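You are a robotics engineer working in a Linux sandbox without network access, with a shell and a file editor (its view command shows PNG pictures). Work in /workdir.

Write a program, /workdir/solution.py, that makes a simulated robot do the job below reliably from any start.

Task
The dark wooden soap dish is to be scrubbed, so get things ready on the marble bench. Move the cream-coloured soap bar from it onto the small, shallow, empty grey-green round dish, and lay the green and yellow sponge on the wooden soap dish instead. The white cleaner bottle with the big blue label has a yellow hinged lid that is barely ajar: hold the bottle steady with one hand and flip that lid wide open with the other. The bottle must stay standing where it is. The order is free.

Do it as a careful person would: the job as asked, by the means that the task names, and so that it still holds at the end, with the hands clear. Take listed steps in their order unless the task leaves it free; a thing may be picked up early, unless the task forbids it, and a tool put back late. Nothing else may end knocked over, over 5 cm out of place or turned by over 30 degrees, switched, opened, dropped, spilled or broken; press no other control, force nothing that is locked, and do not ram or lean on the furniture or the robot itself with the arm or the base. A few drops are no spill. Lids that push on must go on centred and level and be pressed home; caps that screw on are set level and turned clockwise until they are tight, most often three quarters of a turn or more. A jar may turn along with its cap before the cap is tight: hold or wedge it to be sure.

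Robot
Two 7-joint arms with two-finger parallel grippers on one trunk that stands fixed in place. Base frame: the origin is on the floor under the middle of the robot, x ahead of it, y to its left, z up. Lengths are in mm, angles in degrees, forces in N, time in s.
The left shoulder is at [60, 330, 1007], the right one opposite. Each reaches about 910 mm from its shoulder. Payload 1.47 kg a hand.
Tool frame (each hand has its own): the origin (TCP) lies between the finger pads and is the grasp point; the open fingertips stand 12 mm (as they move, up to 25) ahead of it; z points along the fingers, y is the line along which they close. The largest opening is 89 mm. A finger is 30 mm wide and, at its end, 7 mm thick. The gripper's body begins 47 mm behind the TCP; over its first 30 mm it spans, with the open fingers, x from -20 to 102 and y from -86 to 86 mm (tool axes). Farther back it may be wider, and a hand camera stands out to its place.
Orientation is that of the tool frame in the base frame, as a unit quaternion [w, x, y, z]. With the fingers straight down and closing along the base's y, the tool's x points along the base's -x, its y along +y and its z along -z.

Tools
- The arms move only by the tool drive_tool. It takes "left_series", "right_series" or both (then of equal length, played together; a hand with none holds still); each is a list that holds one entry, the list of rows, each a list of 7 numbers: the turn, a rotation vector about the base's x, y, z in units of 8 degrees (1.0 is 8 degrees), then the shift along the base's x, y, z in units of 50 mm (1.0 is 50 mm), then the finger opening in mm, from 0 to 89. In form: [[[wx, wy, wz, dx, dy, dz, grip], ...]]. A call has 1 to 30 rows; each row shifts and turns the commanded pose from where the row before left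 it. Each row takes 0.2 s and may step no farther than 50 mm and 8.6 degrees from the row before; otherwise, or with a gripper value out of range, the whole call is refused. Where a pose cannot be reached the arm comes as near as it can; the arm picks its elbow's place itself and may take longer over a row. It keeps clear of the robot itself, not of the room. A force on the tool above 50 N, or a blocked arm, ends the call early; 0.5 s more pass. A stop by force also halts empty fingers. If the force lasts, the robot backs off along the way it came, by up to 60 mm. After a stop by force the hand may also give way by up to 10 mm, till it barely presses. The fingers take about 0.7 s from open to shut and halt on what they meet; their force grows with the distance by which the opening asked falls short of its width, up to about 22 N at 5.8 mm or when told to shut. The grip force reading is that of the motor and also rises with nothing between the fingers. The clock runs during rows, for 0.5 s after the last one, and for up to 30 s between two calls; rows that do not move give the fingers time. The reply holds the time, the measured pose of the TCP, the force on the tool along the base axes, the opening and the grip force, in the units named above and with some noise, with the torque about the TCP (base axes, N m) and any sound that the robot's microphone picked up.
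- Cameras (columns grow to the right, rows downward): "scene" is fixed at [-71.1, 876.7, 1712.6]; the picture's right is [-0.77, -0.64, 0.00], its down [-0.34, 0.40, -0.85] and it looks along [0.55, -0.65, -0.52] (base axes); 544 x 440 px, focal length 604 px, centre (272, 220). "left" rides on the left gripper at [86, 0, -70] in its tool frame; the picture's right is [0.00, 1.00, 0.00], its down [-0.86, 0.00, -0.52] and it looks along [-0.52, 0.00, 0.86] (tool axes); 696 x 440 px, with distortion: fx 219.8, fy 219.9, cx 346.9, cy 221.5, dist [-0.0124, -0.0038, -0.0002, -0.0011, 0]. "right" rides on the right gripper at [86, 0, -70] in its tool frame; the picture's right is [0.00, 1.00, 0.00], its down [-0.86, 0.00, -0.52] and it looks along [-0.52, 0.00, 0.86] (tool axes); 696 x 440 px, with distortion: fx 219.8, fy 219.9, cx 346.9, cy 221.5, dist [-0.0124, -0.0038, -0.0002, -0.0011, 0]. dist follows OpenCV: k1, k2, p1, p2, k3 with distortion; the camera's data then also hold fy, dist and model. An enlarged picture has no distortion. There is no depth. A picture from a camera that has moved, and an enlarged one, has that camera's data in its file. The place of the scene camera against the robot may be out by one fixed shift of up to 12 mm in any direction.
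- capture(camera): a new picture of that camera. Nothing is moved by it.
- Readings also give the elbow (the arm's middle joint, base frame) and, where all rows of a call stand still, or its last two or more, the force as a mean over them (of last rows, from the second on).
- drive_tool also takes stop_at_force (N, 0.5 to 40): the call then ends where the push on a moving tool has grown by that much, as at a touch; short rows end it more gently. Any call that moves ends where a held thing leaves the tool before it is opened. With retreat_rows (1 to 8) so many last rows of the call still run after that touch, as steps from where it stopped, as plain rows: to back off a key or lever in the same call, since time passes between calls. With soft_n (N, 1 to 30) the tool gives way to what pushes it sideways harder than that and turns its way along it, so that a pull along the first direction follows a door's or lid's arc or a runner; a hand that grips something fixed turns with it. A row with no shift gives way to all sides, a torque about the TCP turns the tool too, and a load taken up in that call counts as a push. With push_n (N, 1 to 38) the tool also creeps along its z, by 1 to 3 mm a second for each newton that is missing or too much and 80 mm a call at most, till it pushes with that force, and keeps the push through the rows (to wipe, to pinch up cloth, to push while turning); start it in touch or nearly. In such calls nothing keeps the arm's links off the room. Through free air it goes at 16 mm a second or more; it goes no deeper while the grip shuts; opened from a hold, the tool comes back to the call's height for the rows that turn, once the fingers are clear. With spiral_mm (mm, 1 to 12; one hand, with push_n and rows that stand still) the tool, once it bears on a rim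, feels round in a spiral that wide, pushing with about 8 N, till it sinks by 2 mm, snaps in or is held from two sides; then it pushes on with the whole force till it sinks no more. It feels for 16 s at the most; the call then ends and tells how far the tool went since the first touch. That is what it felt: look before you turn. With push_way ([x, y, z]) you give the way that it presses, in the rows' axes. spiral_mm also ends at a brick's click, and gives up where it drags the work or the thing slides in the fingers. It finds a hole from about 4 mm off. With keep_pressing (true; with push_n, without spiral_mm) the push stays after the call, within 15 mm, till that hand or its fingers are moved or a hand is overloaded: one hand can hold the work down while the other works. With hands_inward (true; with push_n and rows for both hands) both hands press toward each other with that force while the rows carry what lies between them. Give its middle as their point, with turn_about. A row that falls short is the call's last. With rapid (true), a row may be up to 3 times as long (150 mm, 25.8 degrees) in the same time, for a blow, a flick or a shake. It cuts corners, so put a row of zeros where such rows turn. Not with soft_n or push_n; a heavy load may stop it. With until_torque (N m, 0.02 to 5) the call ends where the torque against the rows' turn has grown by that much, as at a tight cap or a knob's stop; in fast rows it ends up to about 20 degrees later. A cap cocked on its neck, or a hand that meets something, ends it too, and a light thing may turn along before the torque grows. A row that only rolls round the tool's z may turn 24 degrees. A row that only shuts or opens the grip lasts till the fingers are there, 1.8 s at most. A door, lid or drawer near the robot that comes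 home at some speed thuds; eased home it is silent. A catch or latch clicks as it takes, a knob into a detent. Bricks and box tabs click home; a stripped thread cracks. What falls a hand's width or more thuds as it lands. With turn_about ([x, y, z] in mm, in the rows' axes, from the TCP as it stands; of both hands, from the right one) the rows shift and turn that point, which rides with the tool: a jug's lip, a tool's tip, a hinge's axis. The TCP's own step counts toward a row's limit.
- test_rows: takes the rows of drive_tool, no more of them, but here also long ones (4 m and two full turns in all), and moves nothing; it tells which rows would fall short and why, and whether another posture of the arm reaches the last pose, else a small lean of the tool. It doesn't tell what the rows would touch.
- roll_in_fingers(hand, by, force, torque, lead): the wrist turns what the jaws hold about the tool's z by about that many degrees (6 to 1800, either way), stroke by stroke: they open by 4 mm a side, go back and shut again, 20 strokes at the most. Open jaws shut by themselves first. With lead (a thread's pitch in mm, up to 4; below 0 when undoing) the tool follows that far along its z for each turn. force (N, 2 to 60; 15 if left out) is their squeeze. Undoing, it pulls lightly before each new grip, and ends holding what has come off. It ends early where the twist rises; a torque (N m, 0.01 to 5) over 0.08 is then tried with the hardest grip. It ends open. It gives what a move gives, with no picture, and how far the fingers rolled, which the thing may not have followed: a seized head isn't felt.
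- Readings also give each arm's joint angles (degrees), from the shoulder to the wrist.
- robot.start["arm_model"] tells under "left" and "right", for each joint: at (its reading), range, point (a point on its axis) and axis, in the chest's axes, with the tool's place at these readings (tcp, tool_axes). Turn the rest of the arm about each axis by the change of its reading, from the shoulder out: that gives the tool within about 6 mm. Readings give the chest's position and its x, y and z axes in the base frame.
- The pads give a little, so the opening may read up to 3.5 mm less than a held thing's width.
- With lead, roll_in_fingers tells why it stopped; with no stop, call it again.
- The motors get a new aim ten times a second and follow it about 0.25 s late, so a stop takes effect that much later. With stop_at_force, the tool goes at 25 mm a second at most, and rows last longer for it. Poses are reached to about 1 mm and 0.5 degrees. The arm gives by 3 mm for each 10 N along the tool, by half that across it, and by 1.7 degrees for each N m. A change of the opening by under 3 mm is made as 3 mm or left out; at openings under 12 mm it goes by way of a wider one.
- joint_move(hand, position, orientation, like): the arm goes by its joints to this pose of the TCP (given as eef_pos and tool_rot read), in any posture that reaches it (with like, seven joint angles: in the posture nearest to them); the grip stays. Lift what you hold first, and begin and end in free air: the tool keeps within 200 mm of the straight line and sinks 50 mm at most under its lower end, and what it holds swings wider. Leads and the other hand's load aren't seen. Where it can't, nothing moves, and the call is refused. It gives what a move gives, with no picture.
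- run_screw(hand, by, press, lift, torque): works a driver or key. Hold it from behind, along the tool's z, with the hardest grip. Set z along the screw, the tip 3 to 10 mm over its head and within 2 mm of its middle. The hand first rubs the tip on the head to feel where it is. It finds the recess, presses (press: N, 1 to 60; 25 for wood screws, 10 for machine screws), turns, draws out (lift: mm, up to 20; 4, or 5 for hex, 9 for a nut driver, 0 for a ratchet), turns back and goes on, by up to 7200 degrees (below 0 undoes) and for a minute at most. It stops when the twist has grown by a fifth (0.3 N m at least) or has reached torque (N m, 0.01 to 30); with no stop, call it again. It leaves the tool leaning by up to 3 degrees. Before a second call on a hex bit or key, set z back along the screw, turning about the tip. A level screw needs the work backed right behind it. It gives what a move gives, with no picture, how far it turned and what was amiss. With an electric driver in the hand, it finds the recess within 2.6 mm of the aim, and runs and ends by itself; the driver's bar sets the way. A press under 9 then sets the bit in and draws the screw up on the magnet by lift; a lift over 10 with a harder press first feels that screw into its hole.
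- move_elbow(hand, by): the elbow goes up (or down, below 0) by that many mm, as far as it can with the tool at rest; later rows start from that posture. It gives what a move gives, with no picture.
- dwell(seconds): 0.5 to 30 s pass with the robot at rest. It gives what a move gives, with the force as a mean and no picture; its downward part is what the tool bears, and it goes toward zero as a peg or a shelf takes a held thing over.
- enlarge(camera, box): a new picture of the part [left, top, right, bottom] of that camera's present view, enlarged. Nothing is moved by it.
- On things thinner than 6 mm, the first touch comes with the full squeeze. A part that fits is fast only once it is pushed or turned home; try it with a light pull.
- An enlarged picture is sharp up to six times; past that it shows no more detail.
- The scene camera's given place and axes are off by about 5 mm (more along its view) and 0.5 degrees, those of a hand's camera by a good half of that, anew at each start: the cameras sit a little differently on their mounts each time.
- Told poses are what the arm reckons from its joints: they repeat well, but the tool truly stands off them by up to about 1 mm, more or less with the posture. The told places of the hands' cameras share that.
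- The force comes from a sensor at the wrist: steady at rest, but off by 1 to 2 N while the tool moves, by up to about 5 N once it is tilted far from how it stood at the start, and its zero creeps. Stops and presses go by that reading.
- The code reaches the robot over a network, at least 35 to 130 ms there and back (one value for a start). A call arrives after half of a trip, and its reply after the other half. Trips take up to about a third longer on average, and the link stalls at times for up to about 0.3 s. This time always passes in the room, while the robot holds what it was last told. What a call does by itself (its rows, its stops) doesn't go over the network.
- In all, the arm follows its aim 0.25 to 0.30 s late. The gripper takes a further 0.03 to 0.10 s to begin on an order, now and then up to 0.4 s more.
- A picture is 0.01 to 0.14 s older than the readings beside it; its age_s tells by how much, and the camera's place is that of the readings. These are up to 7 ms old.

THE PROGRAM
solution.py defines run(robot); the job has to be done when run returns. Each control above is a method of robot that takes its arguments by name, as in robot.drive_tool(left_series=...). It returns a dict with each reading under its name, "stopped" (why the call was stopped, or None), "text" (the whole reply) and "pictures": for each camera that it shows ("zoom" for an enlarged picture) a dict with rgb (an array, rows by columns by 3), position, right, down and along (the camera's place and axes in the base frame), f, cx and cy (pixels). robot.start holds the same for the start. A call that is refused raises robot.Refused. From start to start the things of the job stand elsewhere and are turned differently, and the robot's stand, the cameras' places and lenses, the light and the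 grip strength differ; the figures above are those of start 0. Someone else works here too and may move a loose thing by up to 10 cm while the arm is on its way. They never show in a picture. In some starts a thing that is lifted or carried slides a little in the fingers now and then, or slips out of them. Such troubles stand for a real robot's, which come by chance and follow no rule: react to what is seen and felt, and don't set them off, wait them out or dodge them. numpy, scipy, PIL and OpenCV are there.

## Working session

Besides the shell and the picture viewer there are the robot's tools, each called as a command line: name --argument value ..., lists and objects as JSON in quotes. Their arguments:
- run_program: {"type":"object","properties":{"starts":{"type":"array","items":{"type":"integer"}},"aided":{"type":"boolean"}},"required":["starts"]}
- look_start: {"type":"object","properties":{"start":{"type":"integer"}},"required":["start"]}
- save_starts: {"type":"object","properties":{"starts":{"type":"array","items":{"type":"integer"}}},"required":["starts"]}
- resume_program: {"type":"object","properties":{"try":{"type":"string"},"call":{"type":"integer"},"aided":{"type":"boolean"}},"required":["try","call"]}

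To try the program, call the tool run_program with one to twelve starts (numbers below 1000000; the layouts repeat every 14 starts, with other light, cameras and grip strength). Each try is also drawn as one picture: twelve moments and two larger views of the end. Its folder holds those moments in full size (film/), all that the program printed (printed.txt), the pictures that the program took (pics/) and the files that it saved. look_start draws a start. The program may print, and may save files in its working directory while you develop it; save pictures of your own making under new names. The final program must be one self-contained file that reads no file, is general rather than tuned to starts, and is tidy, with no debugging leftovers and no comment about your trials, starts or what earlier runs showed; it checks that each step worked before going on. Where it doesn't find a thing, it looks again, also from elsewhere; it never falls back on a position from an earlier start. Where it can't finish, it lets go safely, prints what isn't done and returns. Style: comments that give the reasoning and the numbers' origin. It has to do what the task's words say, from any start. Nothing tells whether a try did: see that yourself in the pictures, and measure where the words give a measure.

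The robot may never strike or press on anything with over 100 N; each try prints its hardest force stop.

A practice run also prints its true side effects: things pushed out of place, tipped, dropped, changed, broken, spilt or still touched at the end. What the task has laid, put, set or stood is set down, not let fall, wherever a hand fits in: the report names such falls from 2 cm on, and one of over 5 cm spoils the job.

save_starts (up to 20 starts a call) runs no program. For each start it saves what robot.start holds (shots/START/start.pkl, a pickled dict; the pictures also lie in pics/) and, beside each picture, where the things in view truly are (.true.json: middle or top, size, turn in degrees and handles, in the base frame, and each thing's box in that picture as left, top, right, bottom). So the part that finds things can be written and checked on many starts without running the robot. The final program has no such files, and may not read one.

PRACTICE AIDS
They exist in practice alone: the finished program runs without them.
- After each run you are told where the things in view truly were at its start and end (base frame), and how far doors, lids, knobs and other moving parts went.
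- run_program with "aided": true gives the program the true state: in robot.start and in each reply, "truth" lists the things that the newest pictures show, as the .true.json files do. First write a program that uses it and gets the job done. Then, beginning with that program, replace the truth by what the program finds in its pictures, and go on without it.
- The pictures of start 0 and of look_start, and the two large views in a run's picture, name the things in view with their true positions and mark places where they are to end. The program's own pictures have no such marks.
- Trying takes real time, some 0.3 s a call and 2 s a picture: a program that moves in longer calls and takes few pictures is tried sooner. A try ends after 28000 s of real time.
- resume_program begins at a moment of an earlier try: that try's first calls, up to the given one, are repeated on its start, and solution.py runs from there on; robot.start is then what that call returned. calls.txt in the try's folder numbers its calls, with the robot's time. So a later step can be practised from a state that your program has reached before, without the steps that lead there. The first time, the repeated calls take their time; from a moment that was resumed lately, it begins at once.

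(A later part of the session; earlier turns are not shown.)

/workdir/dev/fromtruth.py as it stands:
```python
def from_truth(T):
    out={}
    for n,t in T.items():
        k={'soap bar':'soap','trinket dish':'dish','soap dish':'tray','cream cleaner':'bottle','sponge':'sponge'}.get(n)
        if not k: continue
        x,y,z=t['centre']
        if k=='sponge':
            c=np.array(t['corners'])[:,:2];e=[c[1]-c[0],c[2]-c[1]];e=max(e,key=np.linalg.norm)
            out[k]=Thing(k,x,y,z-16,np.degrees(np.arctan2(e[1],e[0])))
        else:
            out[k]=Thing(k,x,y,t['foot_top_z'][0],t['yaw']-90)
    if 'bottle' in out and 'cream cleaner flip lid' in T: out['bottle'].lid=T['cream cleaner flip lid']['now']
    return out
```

View /workdir/runs/016_start1/film.png

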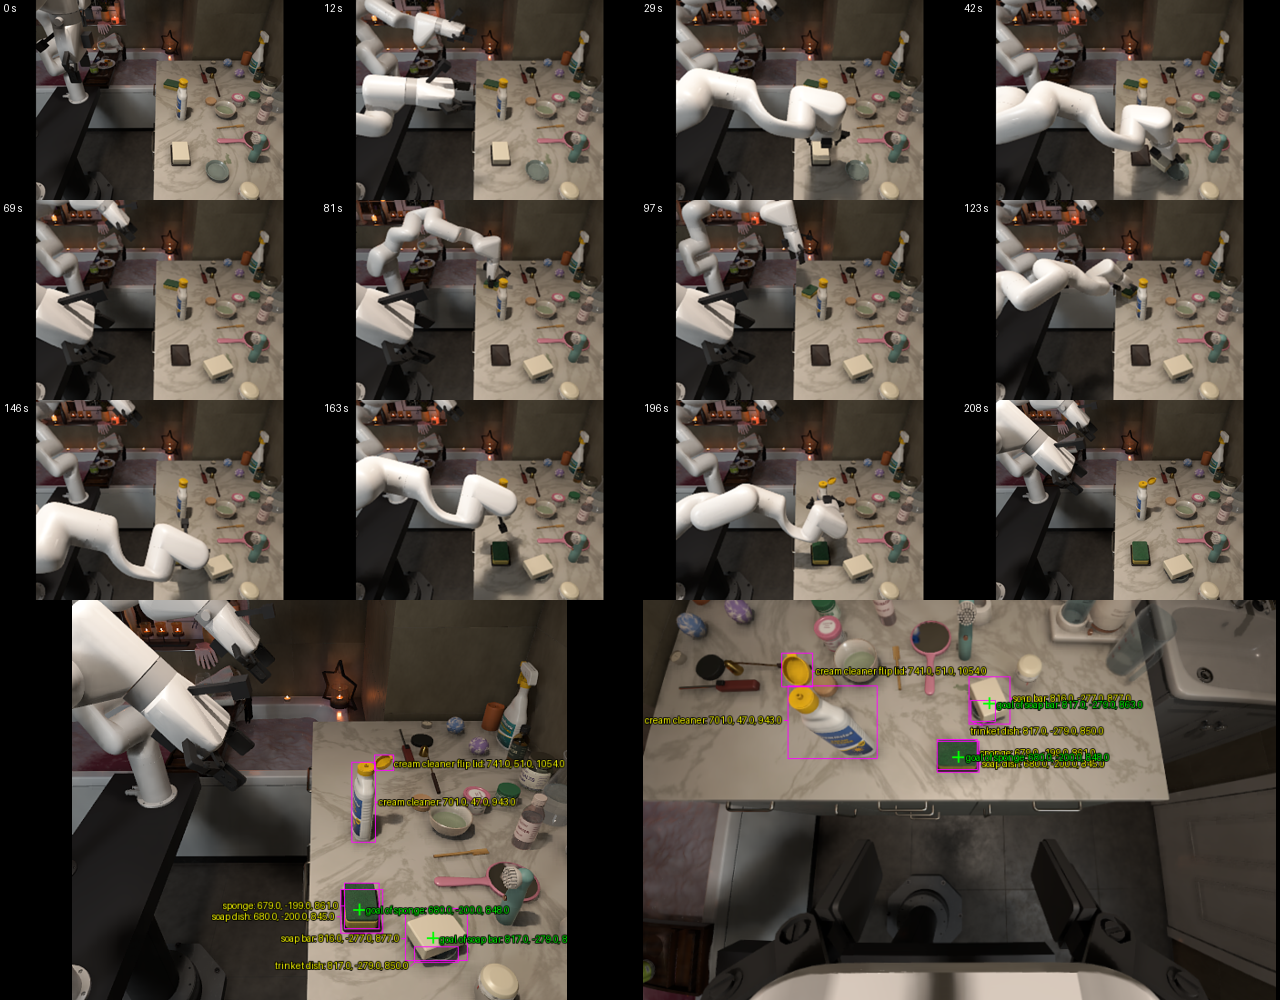

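run_program --starts '[14,16,17,18,19,20,21,22,23,24,25,26]' --aided true

```text
start 14: the program ran to its end; ended at 221 s after 138 calls; force stops 0; side effects: none; picture: runs/017_start14/film.png
truly, at the start (base frame, mm): soap bar middle [630.0, -200.0, 862.0], turned 0.0 degrees; trinket dish middle [760.0, -220.0, 850.0], turned 0.0 degrees; sponge middle [652.0, 312.0, 856.0]; soap dish middle [630.0, -200.0, 845.0], turned 0.0 degrees; cream cleaner middle [665.0, 6.0, 943.0], turned -136.0 degrees; cream cleaner flip lid middle [667.0, 4.0, 1057.0], turned to 20.0 degrees (shut 0.0, open 150.0)
truly, at the end (base frame, mm): soap bar middle [761.0, -219.0, 877.0], turned -17.0 degrees; trinket dish middle [760.0, -220.0, 850.0], turned 0.0 degrees; sponge middle [630.0, -197.0, 863.0]; soap dish middle [629.0, -200.0, 845.0], turned 0.0 degrees; cream cleaner middle [665.0, 7.0, 943.0], turned -136.0 degrees; cream cleaner flip lid middle [692.0, -22.0, 1054.0], turned to 150.0 degrees (shut 0.0, open 150.0)
truly, parts that move: cream cleaner flip lid turns from 0 (shut) to 150 (open) degrees: 20 at the start, 19.9 to 150 on the way, 150 at the end; lighter trigger slides from 0 (shut) to 5 (open) mm: -0 at the start, -0 to -0 on the way, -0 at the end; dial turns from 0 (shut) to 355 (open) degrees: 0 at the start, 0 to 0 on the way, 0 at the end; brush button slides from 0 (shut) to 2 (open) mm: -0 at the start, -0 to -0 on the way, -0 at the end; top middle drawer slides from 0 (shut) to 380 (open) mm: 0 at the start, 0 to 0 on the way, 0 at the end; top right drawer slides from 0 (shut) to 380 (open) mm: 0 at the start, 0 to 0 on the way, 0 at the end; top left drawer slides from 0 (shut) to 380 (open) mm: 0 at the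 start, 0 to 0 on the way, 0 at the end; second middle drawer slides from 0 (shut) to 380 (open) mm: 0 at the start, 0 to 0 on the way, 0 at the end
Done: soap and sponge are in place and the lid is open.

start 16: the program ran to its end; ended at 162 s after 106 calls; force stops 0; side effects: none; picture: runs/017_start16/film.png
truly, at the start (base frame, mm): soap bar middle [630.0, -150.0, 862.0], turned 0.0 degrees; trinket dish middle [790.0, -220.0, 850.0], turned 61.0 degrees; sponge middle [564.0, 215.0, 856.0]; soap dish middle [630.0, -150.0, 845.0], turned 0.0 degrees; cream cleaner middle [759.0, 141.0, 943.0], turned -74.0 degrees; cream cleaner flip lid middle [761.0, 142.0, 1057.0], turned to 20.0 degrees (shut 0.0, open 150.0)
truly, at the end (base frame, mm): soap bar middle [791.0, -222.0, 877.0], turned 56.0 degrees; trinket dish middle [790.0, -220.0, 850.0], turned 61.0 degrees; sponge middle [631.0, -151.0, 861.0]; soap dish middle [630.0, -150.0, 845.0], turned 0.0 degrees; cream cleaner middle [759.0, 141.0, 943.0], turned -74.0 degrees; cream cleaner flip lid middle [797.0, 151.0, 1055.0], turned to 145.2 degrees (shut 0.0, open 150.0)
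truly, parts that move: cream cleaner flip lid turns from 0 (shut) to 150 (open) degrees: 20 at the start, 19.9 to 145.2 on the way, 145.2 at the end; dial turns from 0 (shut) to 355 (open) degrees: 0 at the start, 0 to 0 on the way, 0 at the end; brush button slides from 0 (shut) to 2 (open) mm: -0 at the start, -0 to -0 on the way, -0 at the end; top middle drawer slides from 0 (shut) to 380 (open) mm: 0 at the start, 0 to 0 on the way, 0 at the end; top right drawer slides from 0 (shut) to 380 (open) mm: 0 at the start, 0 to 0 on the way, 0 at the end; top left drawer slides from 0 (shut) to 380 (open) mm: 0 at the start, 0 to 0 on the way, 0 at the end; lighter trigger slides from 0 (shut) to 5 (open) mm: -0 at the start, -0 to -0 on the way, -0 at the end
Done: soap and sponge are in place and the lid is open.

start 17: the program ran to its end; ended at 272 s after 172 calls; force stops 0; side effects: none; picture: runs/017_start17/film.png
truly, at the start (base frame, mm): soap bar middle [630.0, -250.0, 862.0], turned 0.0 degrees; trinket dish middle [782.0, -317.0, 850.0], turned 29.0 degrees; sponge middle [641.0, 232.0, 856.0]; soap dish middle [630.0, -250.0, 845.0], turned 0.0 degrees; cream cleaner middle [626.0, -2.0, 943.0], turned 42.0 degrees; cream cleaner flip lid middle [625.0, 0.0, 1057.0], turned to 20.0 degrees (shut 0.0, open 150.0)
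truly, at the end (base frame, mm): soap bar middle [782.0, -315.0, 877.0], turned -80.0 degrees; trinket dish middle [782.0, -317.0, 850.0], turned 29.0 degrees; sponge middle [633.0, -249.0, 861.0]; soap dish middle [630.0, -250.0, 845.0], turned 0.0 degrees; cream cleaner middle [625.0, -1.0, 943.0], turned 42.0 degrees; cream cleaner flip lid middle [599.0, 28.0, 1054.0], turned to 150.0 degrees (shut 0.0, open 150.0)
truly, parts that move: cream cleaner flip lid turns from 0 (shut) to 150 (open) degrees: 20 at the start, 19.9 to 150 on the way, 150 at the end; lighter trigger slides from 0 (shut) to 5 (open) mm: -0 at the start, -0 to -0 on the way, -0 at the end; brush button slides from 0 (shut) to 2 (open) mm: -0 at the start, -0 to -0 on the way, -0 at the end; dial turns from 0 (shut) to 355 (open) degrees: 0 at the start, 0 to 0 on the way, 0 at the end; top middle drawer slides from 0 (shut) to 380 (open) mm: 0 at the start, 0 to 0 on the way, 0 at the end; top right drawer slides from 0 (shut) to 380 (open) mm: 0 at the start, 0 to 0 on the way, 0 at the end; top left drawer slides from 0 (shut) to 380 (open) mm: 0 at the start, 0 to 0 on the way, 0 at the end
Done: soap and sponge are in place and the lid is open.

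start 18: the program ran to its end; ended at 212 s after 133 calls; force stops 0; side effects: none; picture: runs/017_start18/film.png
truly, at the start (base frame, mm): soap bar middle [630.0, -200.0, 862.0], turned 0.0 degrees; trinket dish middle [760.0, -220.0, 850.0], turned 0.0 degrees; sponge middle [799.0, 246.0, 856.0]; soap dish middle [630.0, -200.0, 845.0], turned 0.0 degrees; cream cleaner middle [568.0, 111.0, 943.0], turned -9.0 degrees; cream cleaner flip lid middle [568.0, 113.0, 1057.0], turned to 20.0 degrees (shut 0.0, open 150.0)
truly, at the end (base frame, mm): soap bar middle [763.0, -221.0, 877.0], turned -27.0 degrees; trinket dish middle [760.0, -220.0, 850.0], turned 0.0 degrees; sponge middle [632.0, -201.0, 861.0]; soap dish middle [630.0, -200.0, 845.0], turned 0.0 degrees; cream cleaner middle [568.0, 111.0, 943.0], turned -9.0 degrees; cream cleaner flip lid middle [574.0, 150.0, 1054.0], turned to 150.0 degrees (shut 0.0, open 150.0)
truly, parts that move: cream cleaner flip lid turns from 0 (shut) to 150 (open) degrees: 20 at the start, 19.9 to 150 on the way, 150 at the end; dial turns from 0 (shut) to 355 (open) degrees: 0 at the start, 0 to 0 on the way, 0 at the end; brush button slides from 0 (shut) to 2 (open) mm: -0 at the start, -0 to -0 on the way, -0 at the end; top middle drawer slides from 0 (shut) to 380 (open) mm: 0 at the start, 0 to 0 on the way, 0 at the end; top right drawer slides from 0 (shut) to 380 (open) mm: 0 at the start, 0 to 0 on the way, 0 at the end; lighter trigger slides from 0 (shut) to 5 (open) mm: -0 at the start, -0 to -0 on the way, -0 at the end; top left drawer slides from 0 (shut) to 380 (open) mm: 0 at the start, 0 to 0 on the way, 0 at the end
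Done: soap and sponge are in place and the lid is open.

start 19: the program ran to its end; ended at 169 s after 116 calls; force stops 0; side effects: none; picture: runs/017_start19/film.png
truly, at the start (base frame, mm): soap bar middle [630.0, -200.0, 862.0], turned 0.0 degrees; trinket dish middle [819.0, -274.0, 850.0], turned 119.0 degrees; sponge middle [598.0, 82.0, 856.0]; soap dish middle [630.0, -200.0, 845.0], turned 0.0 degrees; cream cleaner middle [695.0, -80.0, 943.0], turned 71.0 degrees; cream cleaner flip lid middle [693.0, -79.0, 1057.0], turned to 20.0 degrees (shut 0.0, open 150.0)
truly, at the end (base frame, mm): soap bar middle [819.0, -272.0, 877.0], turned -86.0 degrees; trinket dish middle [819.0, -274.0, 850.0], turned 118.0 degrees; sponge middle [628.0, -199.0, 863.0]; soap dish middle [629.0, -200.0, 845.0], turned 0.0 degrees; cream cleaner middle [696.0, -80.0, 943.0], turned 72.0 degrees; cream cleaner flip lid middle [658.0, -68.0, 1054.0], turned to 150.0 degrees (shut 0.0, open 150.0)
truly, parts that move: cream cleaner flip lid turns from 0 (shut) to 150 (open) degrees: 20 at the start, 19.9 to 150 on the way, 150 at the end; dial turns from 0 (shut) to 355 (open) degrees: 0 at the start, 0 to 0 on the way, 0 at the end; brush button slides from 0 (shut) to 2 (open) mm: -0 at the start, -0 to -0 on the way, -0 at the end; top middle drawer slides from 0 (shut) to 380 (open) mm: 0 at the start, 0 to 0 on the way, 0 at the end; top right drawer slides from 0 (shut) to 380 (open) mm: 0 at the start, 0 to 0 on the way, 0 at the end; top left drawer slides from 0 (shut) to 380 (open) mm: 0 at the start, 0 to 0 on the way, 0 at the end; lighter trigger slides from 0 (shut) to 5 (open) mm: -0 at the start, -0 to -0 on the way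, -0 at the end
Done: soap and sponge are in place and the lid is open.

start 20: the program ran to its end; ended at 160 s after 110 calls; force stops 0; side effects: none; picture: runs/017_start20/film.png
truly, at the start (base frame, mm): soap bar middle [630.0, 0.0, 862.0], turned 0.0 degrees; trinket dish middle [779.0, -80.0, 850.0], turned 175.0 degrees; sponge middle [600.0, 246.0, 856.0]; soap dish middle [630.0, 0.0, 845.0], turned 0.0 degrees; cream cleaner middle [680.0, 149.0, 943.0], turned -83.0 degrees; cream cleaner flip lid middle [682.0, 149.0, 1057.0], turned to 20.0 degrees (shut 0.0, open 150.0)
truly, at the end (base frame, mm): soap bar middle [778.0, -80.0, 877.0], turned -30.0 degrees; trinket dish middle [779.0, -80.0, 850.0], turned 175.0 degrees; sponge middle [628.0, 1.0, 861.0]; soap dish middle [630.0, 0.0, 845.0], turned 0.0 degrees; cream cleaner middle [680.0, 149.0, 943.0], turned -83.0 degrees; cream cleaner flip lid middle [719.0, 154.0, 1054.0], turned to 150.0 degrees (shut 0.0, open 150.0)
truly, parts that move: cream cleaner flip lid turns from 0 (shut) to 150 (open) degrees: 20 at the start, 19.9 to 150 on the way, 150 at the end; dial turns from 0 (shut) to 355 (open) degrees: 0 at the start, 0 to 0 on the way, 0 at the end; brush button slides from 0 (shut) to 2 (open) mm: -0 at the start, -0 to -0 on the way, -0 at the end; top right drawer slides from 0 (shut) to 380 (open) mm: 0 at the start, 0 to 0 on the way, 0 at the end; top middle drawer slides from 0 (shut) to 380 (open) mm: 0 at the start, 0 to 0 on the way, 0 at the end; steamer switch slides from 0 (shut) to 12 (open) mm: 0 at the start, 0 to 0 on the way, 0 at the end; second middle drawer slides from 0 (shut) to 380 (open) mm: 0 at the start, 0 to 0 on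 the way, 0 at the end
Done: soap and sponge are in place and the lid is open.

start 21: the program ran to its end; ended at 175 s after 118 calls; force stops 0; side effects: none; picture: runs/017_start21/film.png
truly, at the start (base frame, mm): soap bar middle [630.0, -200.0, 862.0], turned 0.0 degrees; trinket dish middle [761.0, -261.0, 850.0], turned 84.0 degrees; sponge middle [584.0, 247.0, 856.0]; soap dish middle [630.0, -200.0, 845.0], turned 0.0 degrees; cream cleaner middle [771.0, 13.0, 943.0], turned -64.0 degrees; cream cleaner flip lid middle [773.0, 14.0, 1057.0], turned to 20.0 degrees (shut 0.0, open 150.0)
truly, at the end (base frame, mm): soap bar middle [764.0, -261.0, 877.0], turned -60.0 degrees; trinket dish middle [761.0, -261.0, 850.0], turned 84.0 degrees; sponge middle [631.0, -201.0, 861.0]; soap dish middle [630.0, -200.0, 845.0], turned 0.0 degrees; cream cleaner middle [770.0, 12.0, 943.0], turned -63.0 degrees; cream cleaner flip lid middle [806.0, 30.0, 1054.0], turned to 150.0 degrees (shut 0.0, open 150.0)
truly, parts that move: cream cleaner flip lid turns from 0 (shut) to 150 (open) degrees: 20 at the start, 19.9 to 150 on the way, 150 at the end; lighter trigger slides from 0 (shut) to 5 (open) mm: -0 at the start, -0 to -0 on the way, -0 at the end; dial turns from 0 (shut) to 355 (open) degrees: 0 at the start, 0 to 0 on the way, 0 at the end; brush button slides from 0 (shut) to 2 (open) mm: -0 at the start, -0 to -0 on the way, -0 at the end; top middle drawer slides from 0 (shut) to 380 (open) mm: 0 at the start, 0 to 0 on the way, 0 at the end; top right drawer slides from 0 (shut) to 380 (open) mm: 0 at the start, 0 to 0 on the way, 0 at the end; top left drawer slides from 0 (shut) to 380 (open) mm: 0 at the start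, 0 to 0 on the way, 0 at the end; second middle drawer slides from 0 (shut) to 380 (open) mm: 0 at the start, 0 to 0 on the way, 0 at the end
Done: soap and sponge are in place and the lid is open.

start 22: the program ran to its end; ended at 238 s after 140 calls; force stops 0; side effects: none; picture: runs/017_start22/film.png
truly, at the start (base frame, mm): soap bar middle [630.0, -200.0, 862.0], turned 0.0 degrees; trinket dish middle [786.0, -260.0, 850.0], turned 41.0 degrees; sponge middle [605.0, 267.0, 856.0]; soap dish middle [630.0, -200.0, 845.0], turned 0.0 degrees; cream cleaner middle [625.0, 16.0, 943.0], turned -58.0 degrees; cream cleaner flip lid middle [627.0, 17.0, 1057.0], turned to 20.0 degrees (shut 0.0, open 150.0)
truly, at the end (base frame, mm): soap bar middle [785.0, -256.0, 877.0], turned -35.0 degrees; trinket dish middle [786.0, -260.0, 850.0], turned 41.0 degrees; sponge middle [629.0, -195.0, 863.0]; soap dish middle [630.0, -200.0, 845.0], turned 0.0 degrees; cream cleaner middle [625.0, 16.0, 943.0], turned -59.0 degrees; cream cleaner flip lid middle [659.0, 37.0, 1054.0], turned to 149.5 degrees (shut 0.0, open 150.0)
truly, parts that move: cream cleaner flip lid turns from 0 (shut) to 150 (open) degrees: 20 at the start, 19.9 to 149.5 on the way, 149.5 at the end; dial turns from 0 (shut) to 355 (open) degrees: 0 at the start, 0 to 0 on the way, 0 at the end; brush button slides from 0 (shut) to 2 (open) mm: -0 at the start, -0 to -0 on the way, -0 at the end; top middle drawer slides from 0 (shut) to 380 (open) mm: 0 at the start, 0 to 0 on the way, 0 at the end; top right drawer slides from 0 (shut) to 380 (open) mm: 0 at the start, 0 to 0 on the way, 0 at the end; lighter trigger slides from 0 (shut) to 5 (open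) mm: -0 at the start, -0 to -0 on the way, -0 at the end; top left drawer slides from 0 (shut) to 380 (open) mm: 0 at the start, 0 to 0 on the way, 0 at the end
Done: soap and sponge are in place and the lid is open.

start 23: the program ran to its end; ended at 191 s after 119 calls; force stops 0; side effects: none; picture: runs/017_start23/film.png
truly, at the start (base frame, mm): soap bar middle [630.0, -150.0, 862.0], turned 0.0 degrees; trinket dish middle [807.0, -216.0, 850.0], turned -103.0 degrees; sponge middle [692.0, 352.0, 856.0]; soap dish middle [630.0, -150.0, 845.0], turned 0.0 degrees; cream cleaner middle [641.0, 188.0, 943.0], turned -31.0 degrees; cream cleaner flip lid middle [642.0, 190.0, 1057.0], turned to 20.0 degrees (shut 0.0, open 150.0)
truly, at the end (base frame, mm): soap bar middle [807.0, -217.0, 877.0], turned -95.0 degrees; trinket dish middle [807.0, -216.0, 850.0], turned -103.0 degrees; sponge middle [632.0, -149.0, 861.0]; soap dish middle [630.0, -150.0, 845.0], turned 0.0 degrees; cream cleaner middle [641.0, 188.0, 943.0], turned -31.0 degrees; cream cleaner flip lid middle [661.0, 222.0, 1054.0], turned to 150.0 degrees (shut 0.0, open 150.0)
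truly, parts that move: cream cleaner flip lid turns from 0 (shut) to 150 (open) degrees: 20 at the start, 19.9 to 150 on the way, 150 at the end; dial turns from 0 (shut) to 355 (open) degrees: 0 at the start, 0 to 0 on the way, 0 at the end; brush button slides from 0 (shut) to 2 (open) mm: -0 at the start, -0 to -0 on the way, -0 at the end; top middle drawer slides from 0 (shut) to 380 (open) mm: 0 at the start, 0 to 0 on the way, 0 at the end; top right drawer slides from 0 (shut) to 380 (open) mm: 0 at the start, 0 to 0 on the way, 0 at the end; lighter trigger slides from 0 (shut) to 5 (open) mm: -0 at the start, -0 to -0 on the way, -0 at the end; top left drawer slides from 0 (shut) to 380 (open) mm: 0 at the start, 0 to 0 on the way, 0 at the end
Done: soap and sponge are in place and the lid is open.

start 24: the program ran to its end; ended at 225 s after 146 calls; force stops 0; side effects: none; picture: runs/017_start24/film.png
truly, at the start (base frame, mm): soap bar middle [680.0, -250.0, 862.0], turned 0.0 degrees; trinket dish middle [810.0, -270.0, 850.0], turned 0.0 degrees; sponge middle [635.0, 58.0, 856.0]; soap dish middle [680.0, -250.0, 845.0], turned 0.0 degrees; cream cleaner middle [661.0, -122.0, 943.0], turned -150.0 degrees; cream cleaner flip lid middle [662.0, -124.0, 1057.0], turned to 20.0 degrees (shut 0.0, open 150.0)
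truly, at the end (base frame, mm): soap bar middle [810.0, -271.0, 877.0], turned -25.0 degrees; trinket dish middle [810.0, -270.0, 850.0], turned 0.0 degrees; sponge middle [678.0, -250.0, 861.0]; soap dish middle [680.0, -250.0, 845.0], turned 0.0 degrees; cream cleaner middle [661.0, -122.0, 943.0], turned -150.0 degrees; cream cleaner flip lid middle [681.0, -156.0, 1054.0], turned to 150.0 degrees (shut 0.0, open 150.0)
truly, parts that move: cream cleaner flip lid turns from 0 (shut) to 150 (open) degrees: 20 at the start, 19.9 to 150 on the way, 150 at the end; brush button slides from 0 (shut) to 2 (open) mm: -0 at the start, -0 to -0 on the way, -0 at the end; dial turns from 0 (shut) to 355 (open) degrees: 0 at the start, 0 to 0 on the way, 0 at the end; top middle drawer slides from 0 (shut) to 380 (open) mm: 0 at the start, 0 to 0 on the way, 0 at the end; top right drawer slides from 0 (shut) to 380 (open) mm: 0 at the start, 0 to 0 on the way, 0 at the end; lighter trigger slides from 0 (shut) to 5 (open) mm: -0 at the start, -0 to -0 on the way, -0 at the end; top left drawer slides from 0 (shut) to 380 (open) mm: 0 at the start, 0 to 0 on the way, 0 at the end; second middle drawer slides from 0 (shut) to 380 (open) mm: 0 at the start, 0 to 0 on the way, 0 at the end
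Done: soap and sponge are in place and the lid is open.

start 25: the program ran to its end; ended at 187 s after 118 calls; force stops 0; side effects: none; picture: runs/017_start25/film.png
truly, at the start (base frame, mm): soap bar middle [630.0, -200.0, 862.0], turned 0.0 degrees; trinket dish middle [822.0, -271.0, 850.0], turned -101.0 degrees; sponge middle [674.0, 55.0, 856.0]; soap dish middle [630.0, -200.0, 845.0], turned 0.0 degrees; cream cleaner middle [691.0, -73.0, 943.0], turned 62.0 degrees; cream cleaner flip lid middle [689.0, -72.0, 1057.0], turned to 20.0 degrees (shut 0.0, open 150.0)
truly, at the end (base frame, mm): soap bar middle [822.0, -269.0, 877.0], turned -68.0 degrees; trinket dish middle [822.0, -271.0, 850.0], turned -101.0 degrees; sponge middle [633.0, -201.0, 861.0]; soap dish middle [630.0, -200.0, 845.0], turned 0.0 degrees; cream cleaner middle [691.0, -73.0, 943.0], turned 62.0 degrees; cream cleaner flip lid middle [657.0, -55.0, 1054.0], turned to 150.0 degrees (shut 0.0, open 150.0)
truly, parts that move: cream cleaner flip lid turns from 0 (shut) to 150 (open) degrees: 20 at the start, 19.9 to 150 on the way, 150 at the end; dial turns from 0 (shut) to 355 (open) degrees: 0 at the start, 0 to 0 on the way, 0 at the end; brush button slides from 0 (shut) to 2 (open) mm: -0 at the start, -0 to -0 on the way, -0 at the end; top middle drawer slides from 0 (shut) to 380 (open) mm: 0 at the start, 0 to 0 on the way, 0 at the end; top right drawer slides from 0 (shut) to 380 (open) mm: 0 at the start, 0 to 0 on the way, 0 at the end; steamer switch slides from 0 (shut) to 12 (open) mm: 0 at the start, 0 to 0 on the way, 0 at the end; second middle drawer slides from 0 (shut) to 380 (open) mm: 0 at the start, 0 to 0 on the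 way, 0 at the end
Done: soap and sponge are in place and the lid is open.

start 26: the program ran to its end; ended at 240 s after 137 calls; force stops 0; side effects: none; picture: runs/017_start26/film.png
truly, at the start (base frame, mm): soap bar middle [680.0, -200.0, 862.0], turned 0.0 degrees; trinket dish middle [828.0, -280.0, 850.0], turned -12.0 degrees; sponge middle [732.0, 320.0, 856.0]; soap dish middle [680.0, -200.0, 845.0], turned 0.0 degrees; cream cleaner middle [676.0, 87.0, 943.0], turned -82.0 degrees; cream cleaner flip lid middle [678.0, 87.0, 1057.0], turned to 20.0 degrees (shut 0.0, open 150.0)
truly, at the end (base frame, mm): soap bar middle [828.0, -282.0, 877.0], turned -44.0 degrees; trinket dish middle [828.0, -280.0, 850.0], turned -12.0 degrees; sponge middle [679.0, -198.0, 863.0]; soap dish middle [679.0, -200.0, 845.0], turned 0.0 degrees; cream cleaner middle [676.0, 87.0, 943.0], turned -82.0 degrees; cream cleaner flip lid middle [715.0, 92.0, 1054.0], turned to 150.0 degrees (shut 0.0, open 150.0)
truly, parts that move: cream cleaner flip lid turns from 0 (shut) to 150 (open) degrees: 20 at the start, 19.9 to 150 on the way, 150 at the end; dial turns from 0 (shut) to 355 (open) degrees: 0 at the start, 0 to 0 on the way, 0 at the end; brush button slides from 0 (shut) to 2 (open) mm: -0 at the start, -0 to -0 on the way, -0 at the end; top middle drawer slides from 0 (shut) to 380 (open) mm: 0 at the start, 0 to 0 on the way, 0 at the end; top right drawer slides from 0 (shut) to 380 (open) mm: 0 at the start, 0 to 0 on the way, 0 at the end; steamer switch slides from 0 (shut) to 12 (open) mm: 0 at the start, 0 to 0 on the way, 0 at the end; lighter trigger slides from 0 (shut) to 5 (open) mm: -0 at the start, -0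 to -0 on the way, -0 at the end; top left drawer slides from 0 (shut) to 380 (open) mm: 0 at the start, 0 to 0 on the way, 0 at the end
Done: soap and sponge are in place and the lid is open.
```

```bash
cd /workdir && ls && ls runs | tail -30 && wc -l src/*.py dev/*.py && cat build_dev.sh && cat src/a_head.py src/b_arm.py
```

```text
build_aided.sh
build_dev.sh
dev
pics
runs
shots
solution.py
src
start0
tru.py
013_start4
013_start5
013_start6
013_start7
014_start0
015_start1
015_start10
015_start11
015_start12
015_start13
015_start3
015_start4
015_start5
015_start6
015_start7
015_start8
015_start9
016_start1
017_start14
017_start16
017_start17
017_start18
017_start19
017_start20
017_start21
017_start22
017_start23
017_start24
017_start25
017_start26
  116 src/a_head.py
  121 src/b_arm.py
  334 src/c_plan.py
  366 src/d_see.py
  416 src/e_act.py
   40 dev/aided_eyes.py
   36 dev/data.py
   31 dev/debug.py
   13 dev/fromtruth.py
   47 dev/kin.py
   11 dev/mont.py
    8 dev/offline.py
    9 dev/showlooks.py
 1548 total
cd /workdir; cat src/a_head.py src/b_arm.py src/c_plan.py src/d_see.py src/e_act.py dev/fromtruth.py dev/debug.py > solution.py
"""Soap onto the round dish, sponge onto the soap dish, and the cleaner's lid flipped open.

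Lengths are in mm, angles in degrees, forces in N; poses are 4 x 4 matrices in the base frame.
"""
from copy import copy
from dataclasses import dataclass, replace

import cv2
import numpy as np
from scipy import ndimage
from scipy.spatial.transform import Rotation

HANDS = ("left", "right")
OTHER = {"left": "right", "right": "left"}
SIDE = {"left": 1, "right": -1}

# The workplace and the things, as measured in enlarged pictures.
BENCH_Z = 840.0                      # height of the marble top
SIZE = {                             # length, width, height
    "soap": (92.0, 67.0, 34.0),
    "sponge": (93.0, 63.0, 32.0),
    "tray": (103.0, 78.0, 10.0),     # the dark wooden soap dish
    "dish": (87.0, 87.0, 20.0),      # the grey-green round dish
    "bottle": (46.0, 80.0, 205.0),   # its "length" runs from the hinge to the lid's tab
}
SEAT = {"tray": 5.0, "dish": 20.0}   # a load lies on the tray's floor, but on the dish's rim
CAP_RADIUS = 20.0
HINGE_HEIGHT = 207.0                 # over the bench, at the back of the cap
LID_STOP = 150.0                     # the lid's angle when it is wide open

OPEN = 89.0                          # the widest opening of the fingers
# The openings asked to hold a load: the full force on the slippery soap, about 8 N on the sponge.
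SQUEEZE = {"soap": 55.0, "sponge": 42.0}

RANDOM = np.random.default_rng(0)    # for the planners' samples


class Retry(Exception):
    """A step did not go as planned; the hands are to be freed and the bench looked at anew."""


@dataclass
class Thing:
    name: str
    x: float
    y: float
    z: float                         # of its underside
    yaw: float                       # direction of its length
    lid: float = 0.0                 # the bottle's lid angle

    @property
    def pose(self):
        return pose([self.x, self.y, self.z], about("z", self.yaw))

    def distance(self, other):
        return float(np.hypot(self.x - other.x, self.y - other.y))


# ---------------------------------------------------------------- geometry

def about(axis, angle):
    """Rotation matrices about a base axis, for one angle or an array of them."""
    angle = np.radians(np.asarray(angle, float))
    vectors = angle.reshape(-1, 1) * np.eye(3)["xyz".index(axis)]
    return Rotation.from_rotvec(vectors).as_matrix().reshape(angle.shape + (3, 3))


def vector(x, y, z):
    return np.stack(np.broadcast_arrays(x, y, z), -1).astype(float)


def pose(position=(0, 0, 0), rotation=np.eye(3)):
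    position = np.asarray(position, float)
    out = np.zeros(np.broadcast_shapes(position.shape[:-1], rotation.shape[:-2]) + (4, 4))
    out[..., :3, :3], out[..., :3, 3], out[..., 3, 3] = rotation, position, 1
    return out


def aim(azimuth, pitch, roll=0):
    """A tool that points toward azimuth and down by pitch; at roll 0 its camera is on top."""
    return about("z", azimuth) @ about("y", 90 + np.asarray(pitch)) @ about("z", 180 + np.asarray(roll))


def raised(poses, by):
    return pose(vector(0, 0, by)) @ poses


def backed(poses, by):
    """The same poses drawn back along the fingers."""
    return poses @ pose(vector(0, 0, -np.asarray(by)))


def carried(poses, points):
    """Points given in the frame of each pose, in the base frame."""
    return np.asarray(points, float) @ np.swapaxes(poses[..., :3, :3], -1, -2) + poses[..., None, :3, 3]


def wrap(angle, period=360.0):
    return (angle + period / 2) % period - period / 2


def between(a, b, steps):
    """The straight way from poses a to poses b, without a; the steps are the first axis."""
    a, b = np.broadcast_arrays(a, b)
    turn = b[..., :3, :3] @ np.swapaxes(a[..., :3, :3], -1, -2)
    turn = Rotation.from_matrix(turn.reshape(-1, 3, 3)).as_rotvec()
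    return np.array([
        pose(a[..., :3, 3] + s * (b[..., :3, 3] - a[..., :3, 3]),
             Rotation.from_rotvec(s * turn).as_matrix().reshape(a.shape[:-2] + (3, 3)) @ a[..., :3, :3])
        for s in np.arange(1, steps + 1) / steps])


def combinations(*choices):
    return [grid.ravel() for grid in np.meshgrid(*choices, indexing="ij")]


# ---------------------------------------------------------------- the robot's body

def fingertip(opening):
    """How far the fingertips stand ahead of the TCP: 25 shut, 20.5 at 60 mm, 12 wide open."""
    return 25 - 13 * (opening / OPEN) ** 2.7


def finger_balls(opening):
    """Balls (x, y, z, radius; tool frame) that cover the two finger plates."""
    return np.array([(x, side * (opening / 2 + 6), fingertip(opening) - back, 8)
                     for side in (-1, 1) for x in (-8, 8) for back in (7, 19, 31)])


def hand_balls(opening):
    """Balls that cover the rest of the hand, whose outline was taken with the other hand's camera."""
    tip = fingertip(opening)
    balls = [(0, side * (opening / 2 + out), tip - back, 13)                  # knuckles
             for side in (-1, 1) for out, back in ((13, 44), (24, 60), (30, 76))]
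    balls += [(x, y, -57, 13) for x in (-14, 14) for y in (-38, -13, 13, 38)]   # palm
    balls += [(0, y, z, r) for y in (-22, 22) for z, r in ((-82, 32), (-118, 36))]
    balls += [(0, 0, -155, 43), (0, 0, -200, 46), (0, 0, -250, 52)]           # flange and last link
    balls += [(-42, 0, -100, 30)]                                             # box under the body
    balls += [(90, 0, -81, 21), (62, 0, -102, 12)]                            # camera and its stalk
    return np.array(balls)


def load_balls(name):
    """Balls that cover the soap or the sponge, in its own frame."""
    length, width, height = SIZE[name]
    r = height / 2
    return np.array([(x * (length / 2 - r + 3), y * (width / 2 - r + 3), r, r)
                     for x in (-1, 0, 1) for y in (-1, 1)])


def placed(poses, balls):
    centres = carried(poses, balls[:, :3])
    return np.concatenate([centres, np.broadcast_to(balls[:, 3:], centres.shape[:-1] + (1,))], -1)


class Arm:
    """Kinematics of one arm, for many postures at once."""

    def __init__(self, start, hand):
        model = start["arm_model"][hand]
        origin, axes = np.array(start["chest position"]), np.array(start["chest axes"])
        self.side = SIDE[hand]
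        self.zero = np.array(model["at"])
        self.points = np.array(model["point"]) @ axes + origin
        self.axes = np.array(model["axis"]) @ axes
        self.axes /= np.linalg.norm(self.axes, axis=1, keepdims=True)
        self.tool = pose(np.array(model["tcp"]) @ axes + origin,
                         Rotation.from_matrix((np.array(model["tool_axes"]) @ axes).T).as_matrix())
        # Stay 6 degrees off the stops, short of a straight elbow (joint 4 at 23), and with the
        # wrist (joint 6) bent so little that the camera cannot meet the forearm.
        self.low, self.high = np.array(model["range"]).T + [[6], [-6]]
        self.low[3], self.high[3], self.high[5] = 40, 160, 105

    def chain(self, q):
        """Tool poses, and a point and the direction of each joint's axis."""
        angle = np.radians(q - self.zero)[..., None, None]
        rotation, shift = np.broadcast_to(np.eye(3), q.shape[:-1] + (3, 3)), 0
        points, axes = [], []
        for i in range(7):
            points.append(rotation @ self.points[i] + shift)
            axes.append(rotation @ self.axes[i])
            k, a = np.cross(np.eye(3), self.axes[i]), angle[..., i, :, :]
            rotation = rotation @ (np.eye(3) + np.sin(a) * k + (1 - np.cos(a)) * (k @ k))
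            shift = points[i] - rotation @ self.points[i]
        return pose(shift, rotation) @ self.tool, np.stack(points, -2), np.stack(axes, -2)

    def solve(self, goals, q, steps, free=np.ones(7)):
        """Least-change steps toward the goals, which is how drive_tool moves the joints too."""
        lever = 200.0                # a radian of turn weighs as much as this many mm
        for _ in range(steps):
            tool, points, axes = self.chain(q)
            twist = np.cross(tool[:, :3, :3], goals[..., :3, :3], axis=-2).sum(-1) / 2
            miss = np.concatenate([goals[..., :3, 3] - tool[:, :3, 3], lever * twist], -1)
            rates = np.concatenate([np.cross(axes, tool[:, None, :3, 3] - points), lever * axes], -1)
            rates = rates * free[:, None]
            change = np.degrees(rates @ np.linalg.solve(
                rates.transpose(0, 2, 1) @ rates + 100 * np.eye(6), miss[..., None]))[..., 0]
            q = q + change * 30 / np.maximum(30, np.abs(change).max(1, keepdims=True))
        facing = (tool[:, :3, :3] * goals[..., :3, :3]).sum((-1, -2)) > 2.9
        return q, facing & (np.linalg.norm(miss, axis=1) < 2)

    def allowed(self, q):
        return ((q >= self.low) & (q <= self.high)).all(-1)

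    def postures(self, goals):
        """Elbow-up postures for the goals: the wrist bent either way, the elbow swung or not.

        Returns the index of the goal and the joint angles of each posture found.
        """
        index, swing, bend = combinations(np.arange(len(goals)), (-35, 0, 35), (-1, 1))
        goals = goals[index]
        wrist = backed(goals, 250)[:, :2, 3] - self.points[0, :2]
        q = np.zeros((len(index), 7))
        q[:, 0] = -self.side * np.degrees(np.arctan2(wrist[:, 1], wrist[:, 0])) - swing
        q[:, 1:4] = vector(15, swing, 100)
        # Seed the wrist with the z-y-z angles from the straight wrist to the goal.
        straight = self.chain(q)[0][:, :3, :3]
        r = straight.transpose(0, 2, 1) @ goals[:, :3, :3]
        q[:, 4] = -self.side * np.degrees(np.arctan2(-bend * r[:, 1, 2], -bend * r[:, 0, 2]))
        q[:, 5] = bend * np.degrees(np.arccos(np.clip(r[:, 2, 2], -1, 1)))
        q[:, 6] = -self.side * np.degrees(np.arctan2(-bend * r[:, 2, 1], bend * r[:, 2, 0]))
        q, reached = self.solve(goals, q, 14, free=np.array([1, 1, 0, 1, 1, 1, 1]))
        q[:, [4, 6]] = wrap(q[:, [4, 6]])
        good = reached & self.allowed(q)
        return index[good], q[good]

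    def balls(self, q, opening):
        """Balls that cover the arm and hand, and those of the fingers apart."""
        tool, points, _ = self.chain(q)
        shoulder, elbow, wrist = points[..., 0, :], points[..., 3, :], points[..., 5, :]
        centres = [(shoulder + elbow) / 2] + [elbow + s * (wrist - elbow) for s in np.linspace(0, 1, 7)]
        centres = np.stack(centres, -2)
        radii = np.array([70, 80, 70, 62, 58, 58, 60, 64.0])[:, None]
        links = np.concatenate([centres, np.broadcast_to(radii, centres.shape[:-1] + (1,))], -1)
        return np.concatenate([links, placed(tool, hand_balls(opening))], -2), placed(tool, finger_balls(opening))
```

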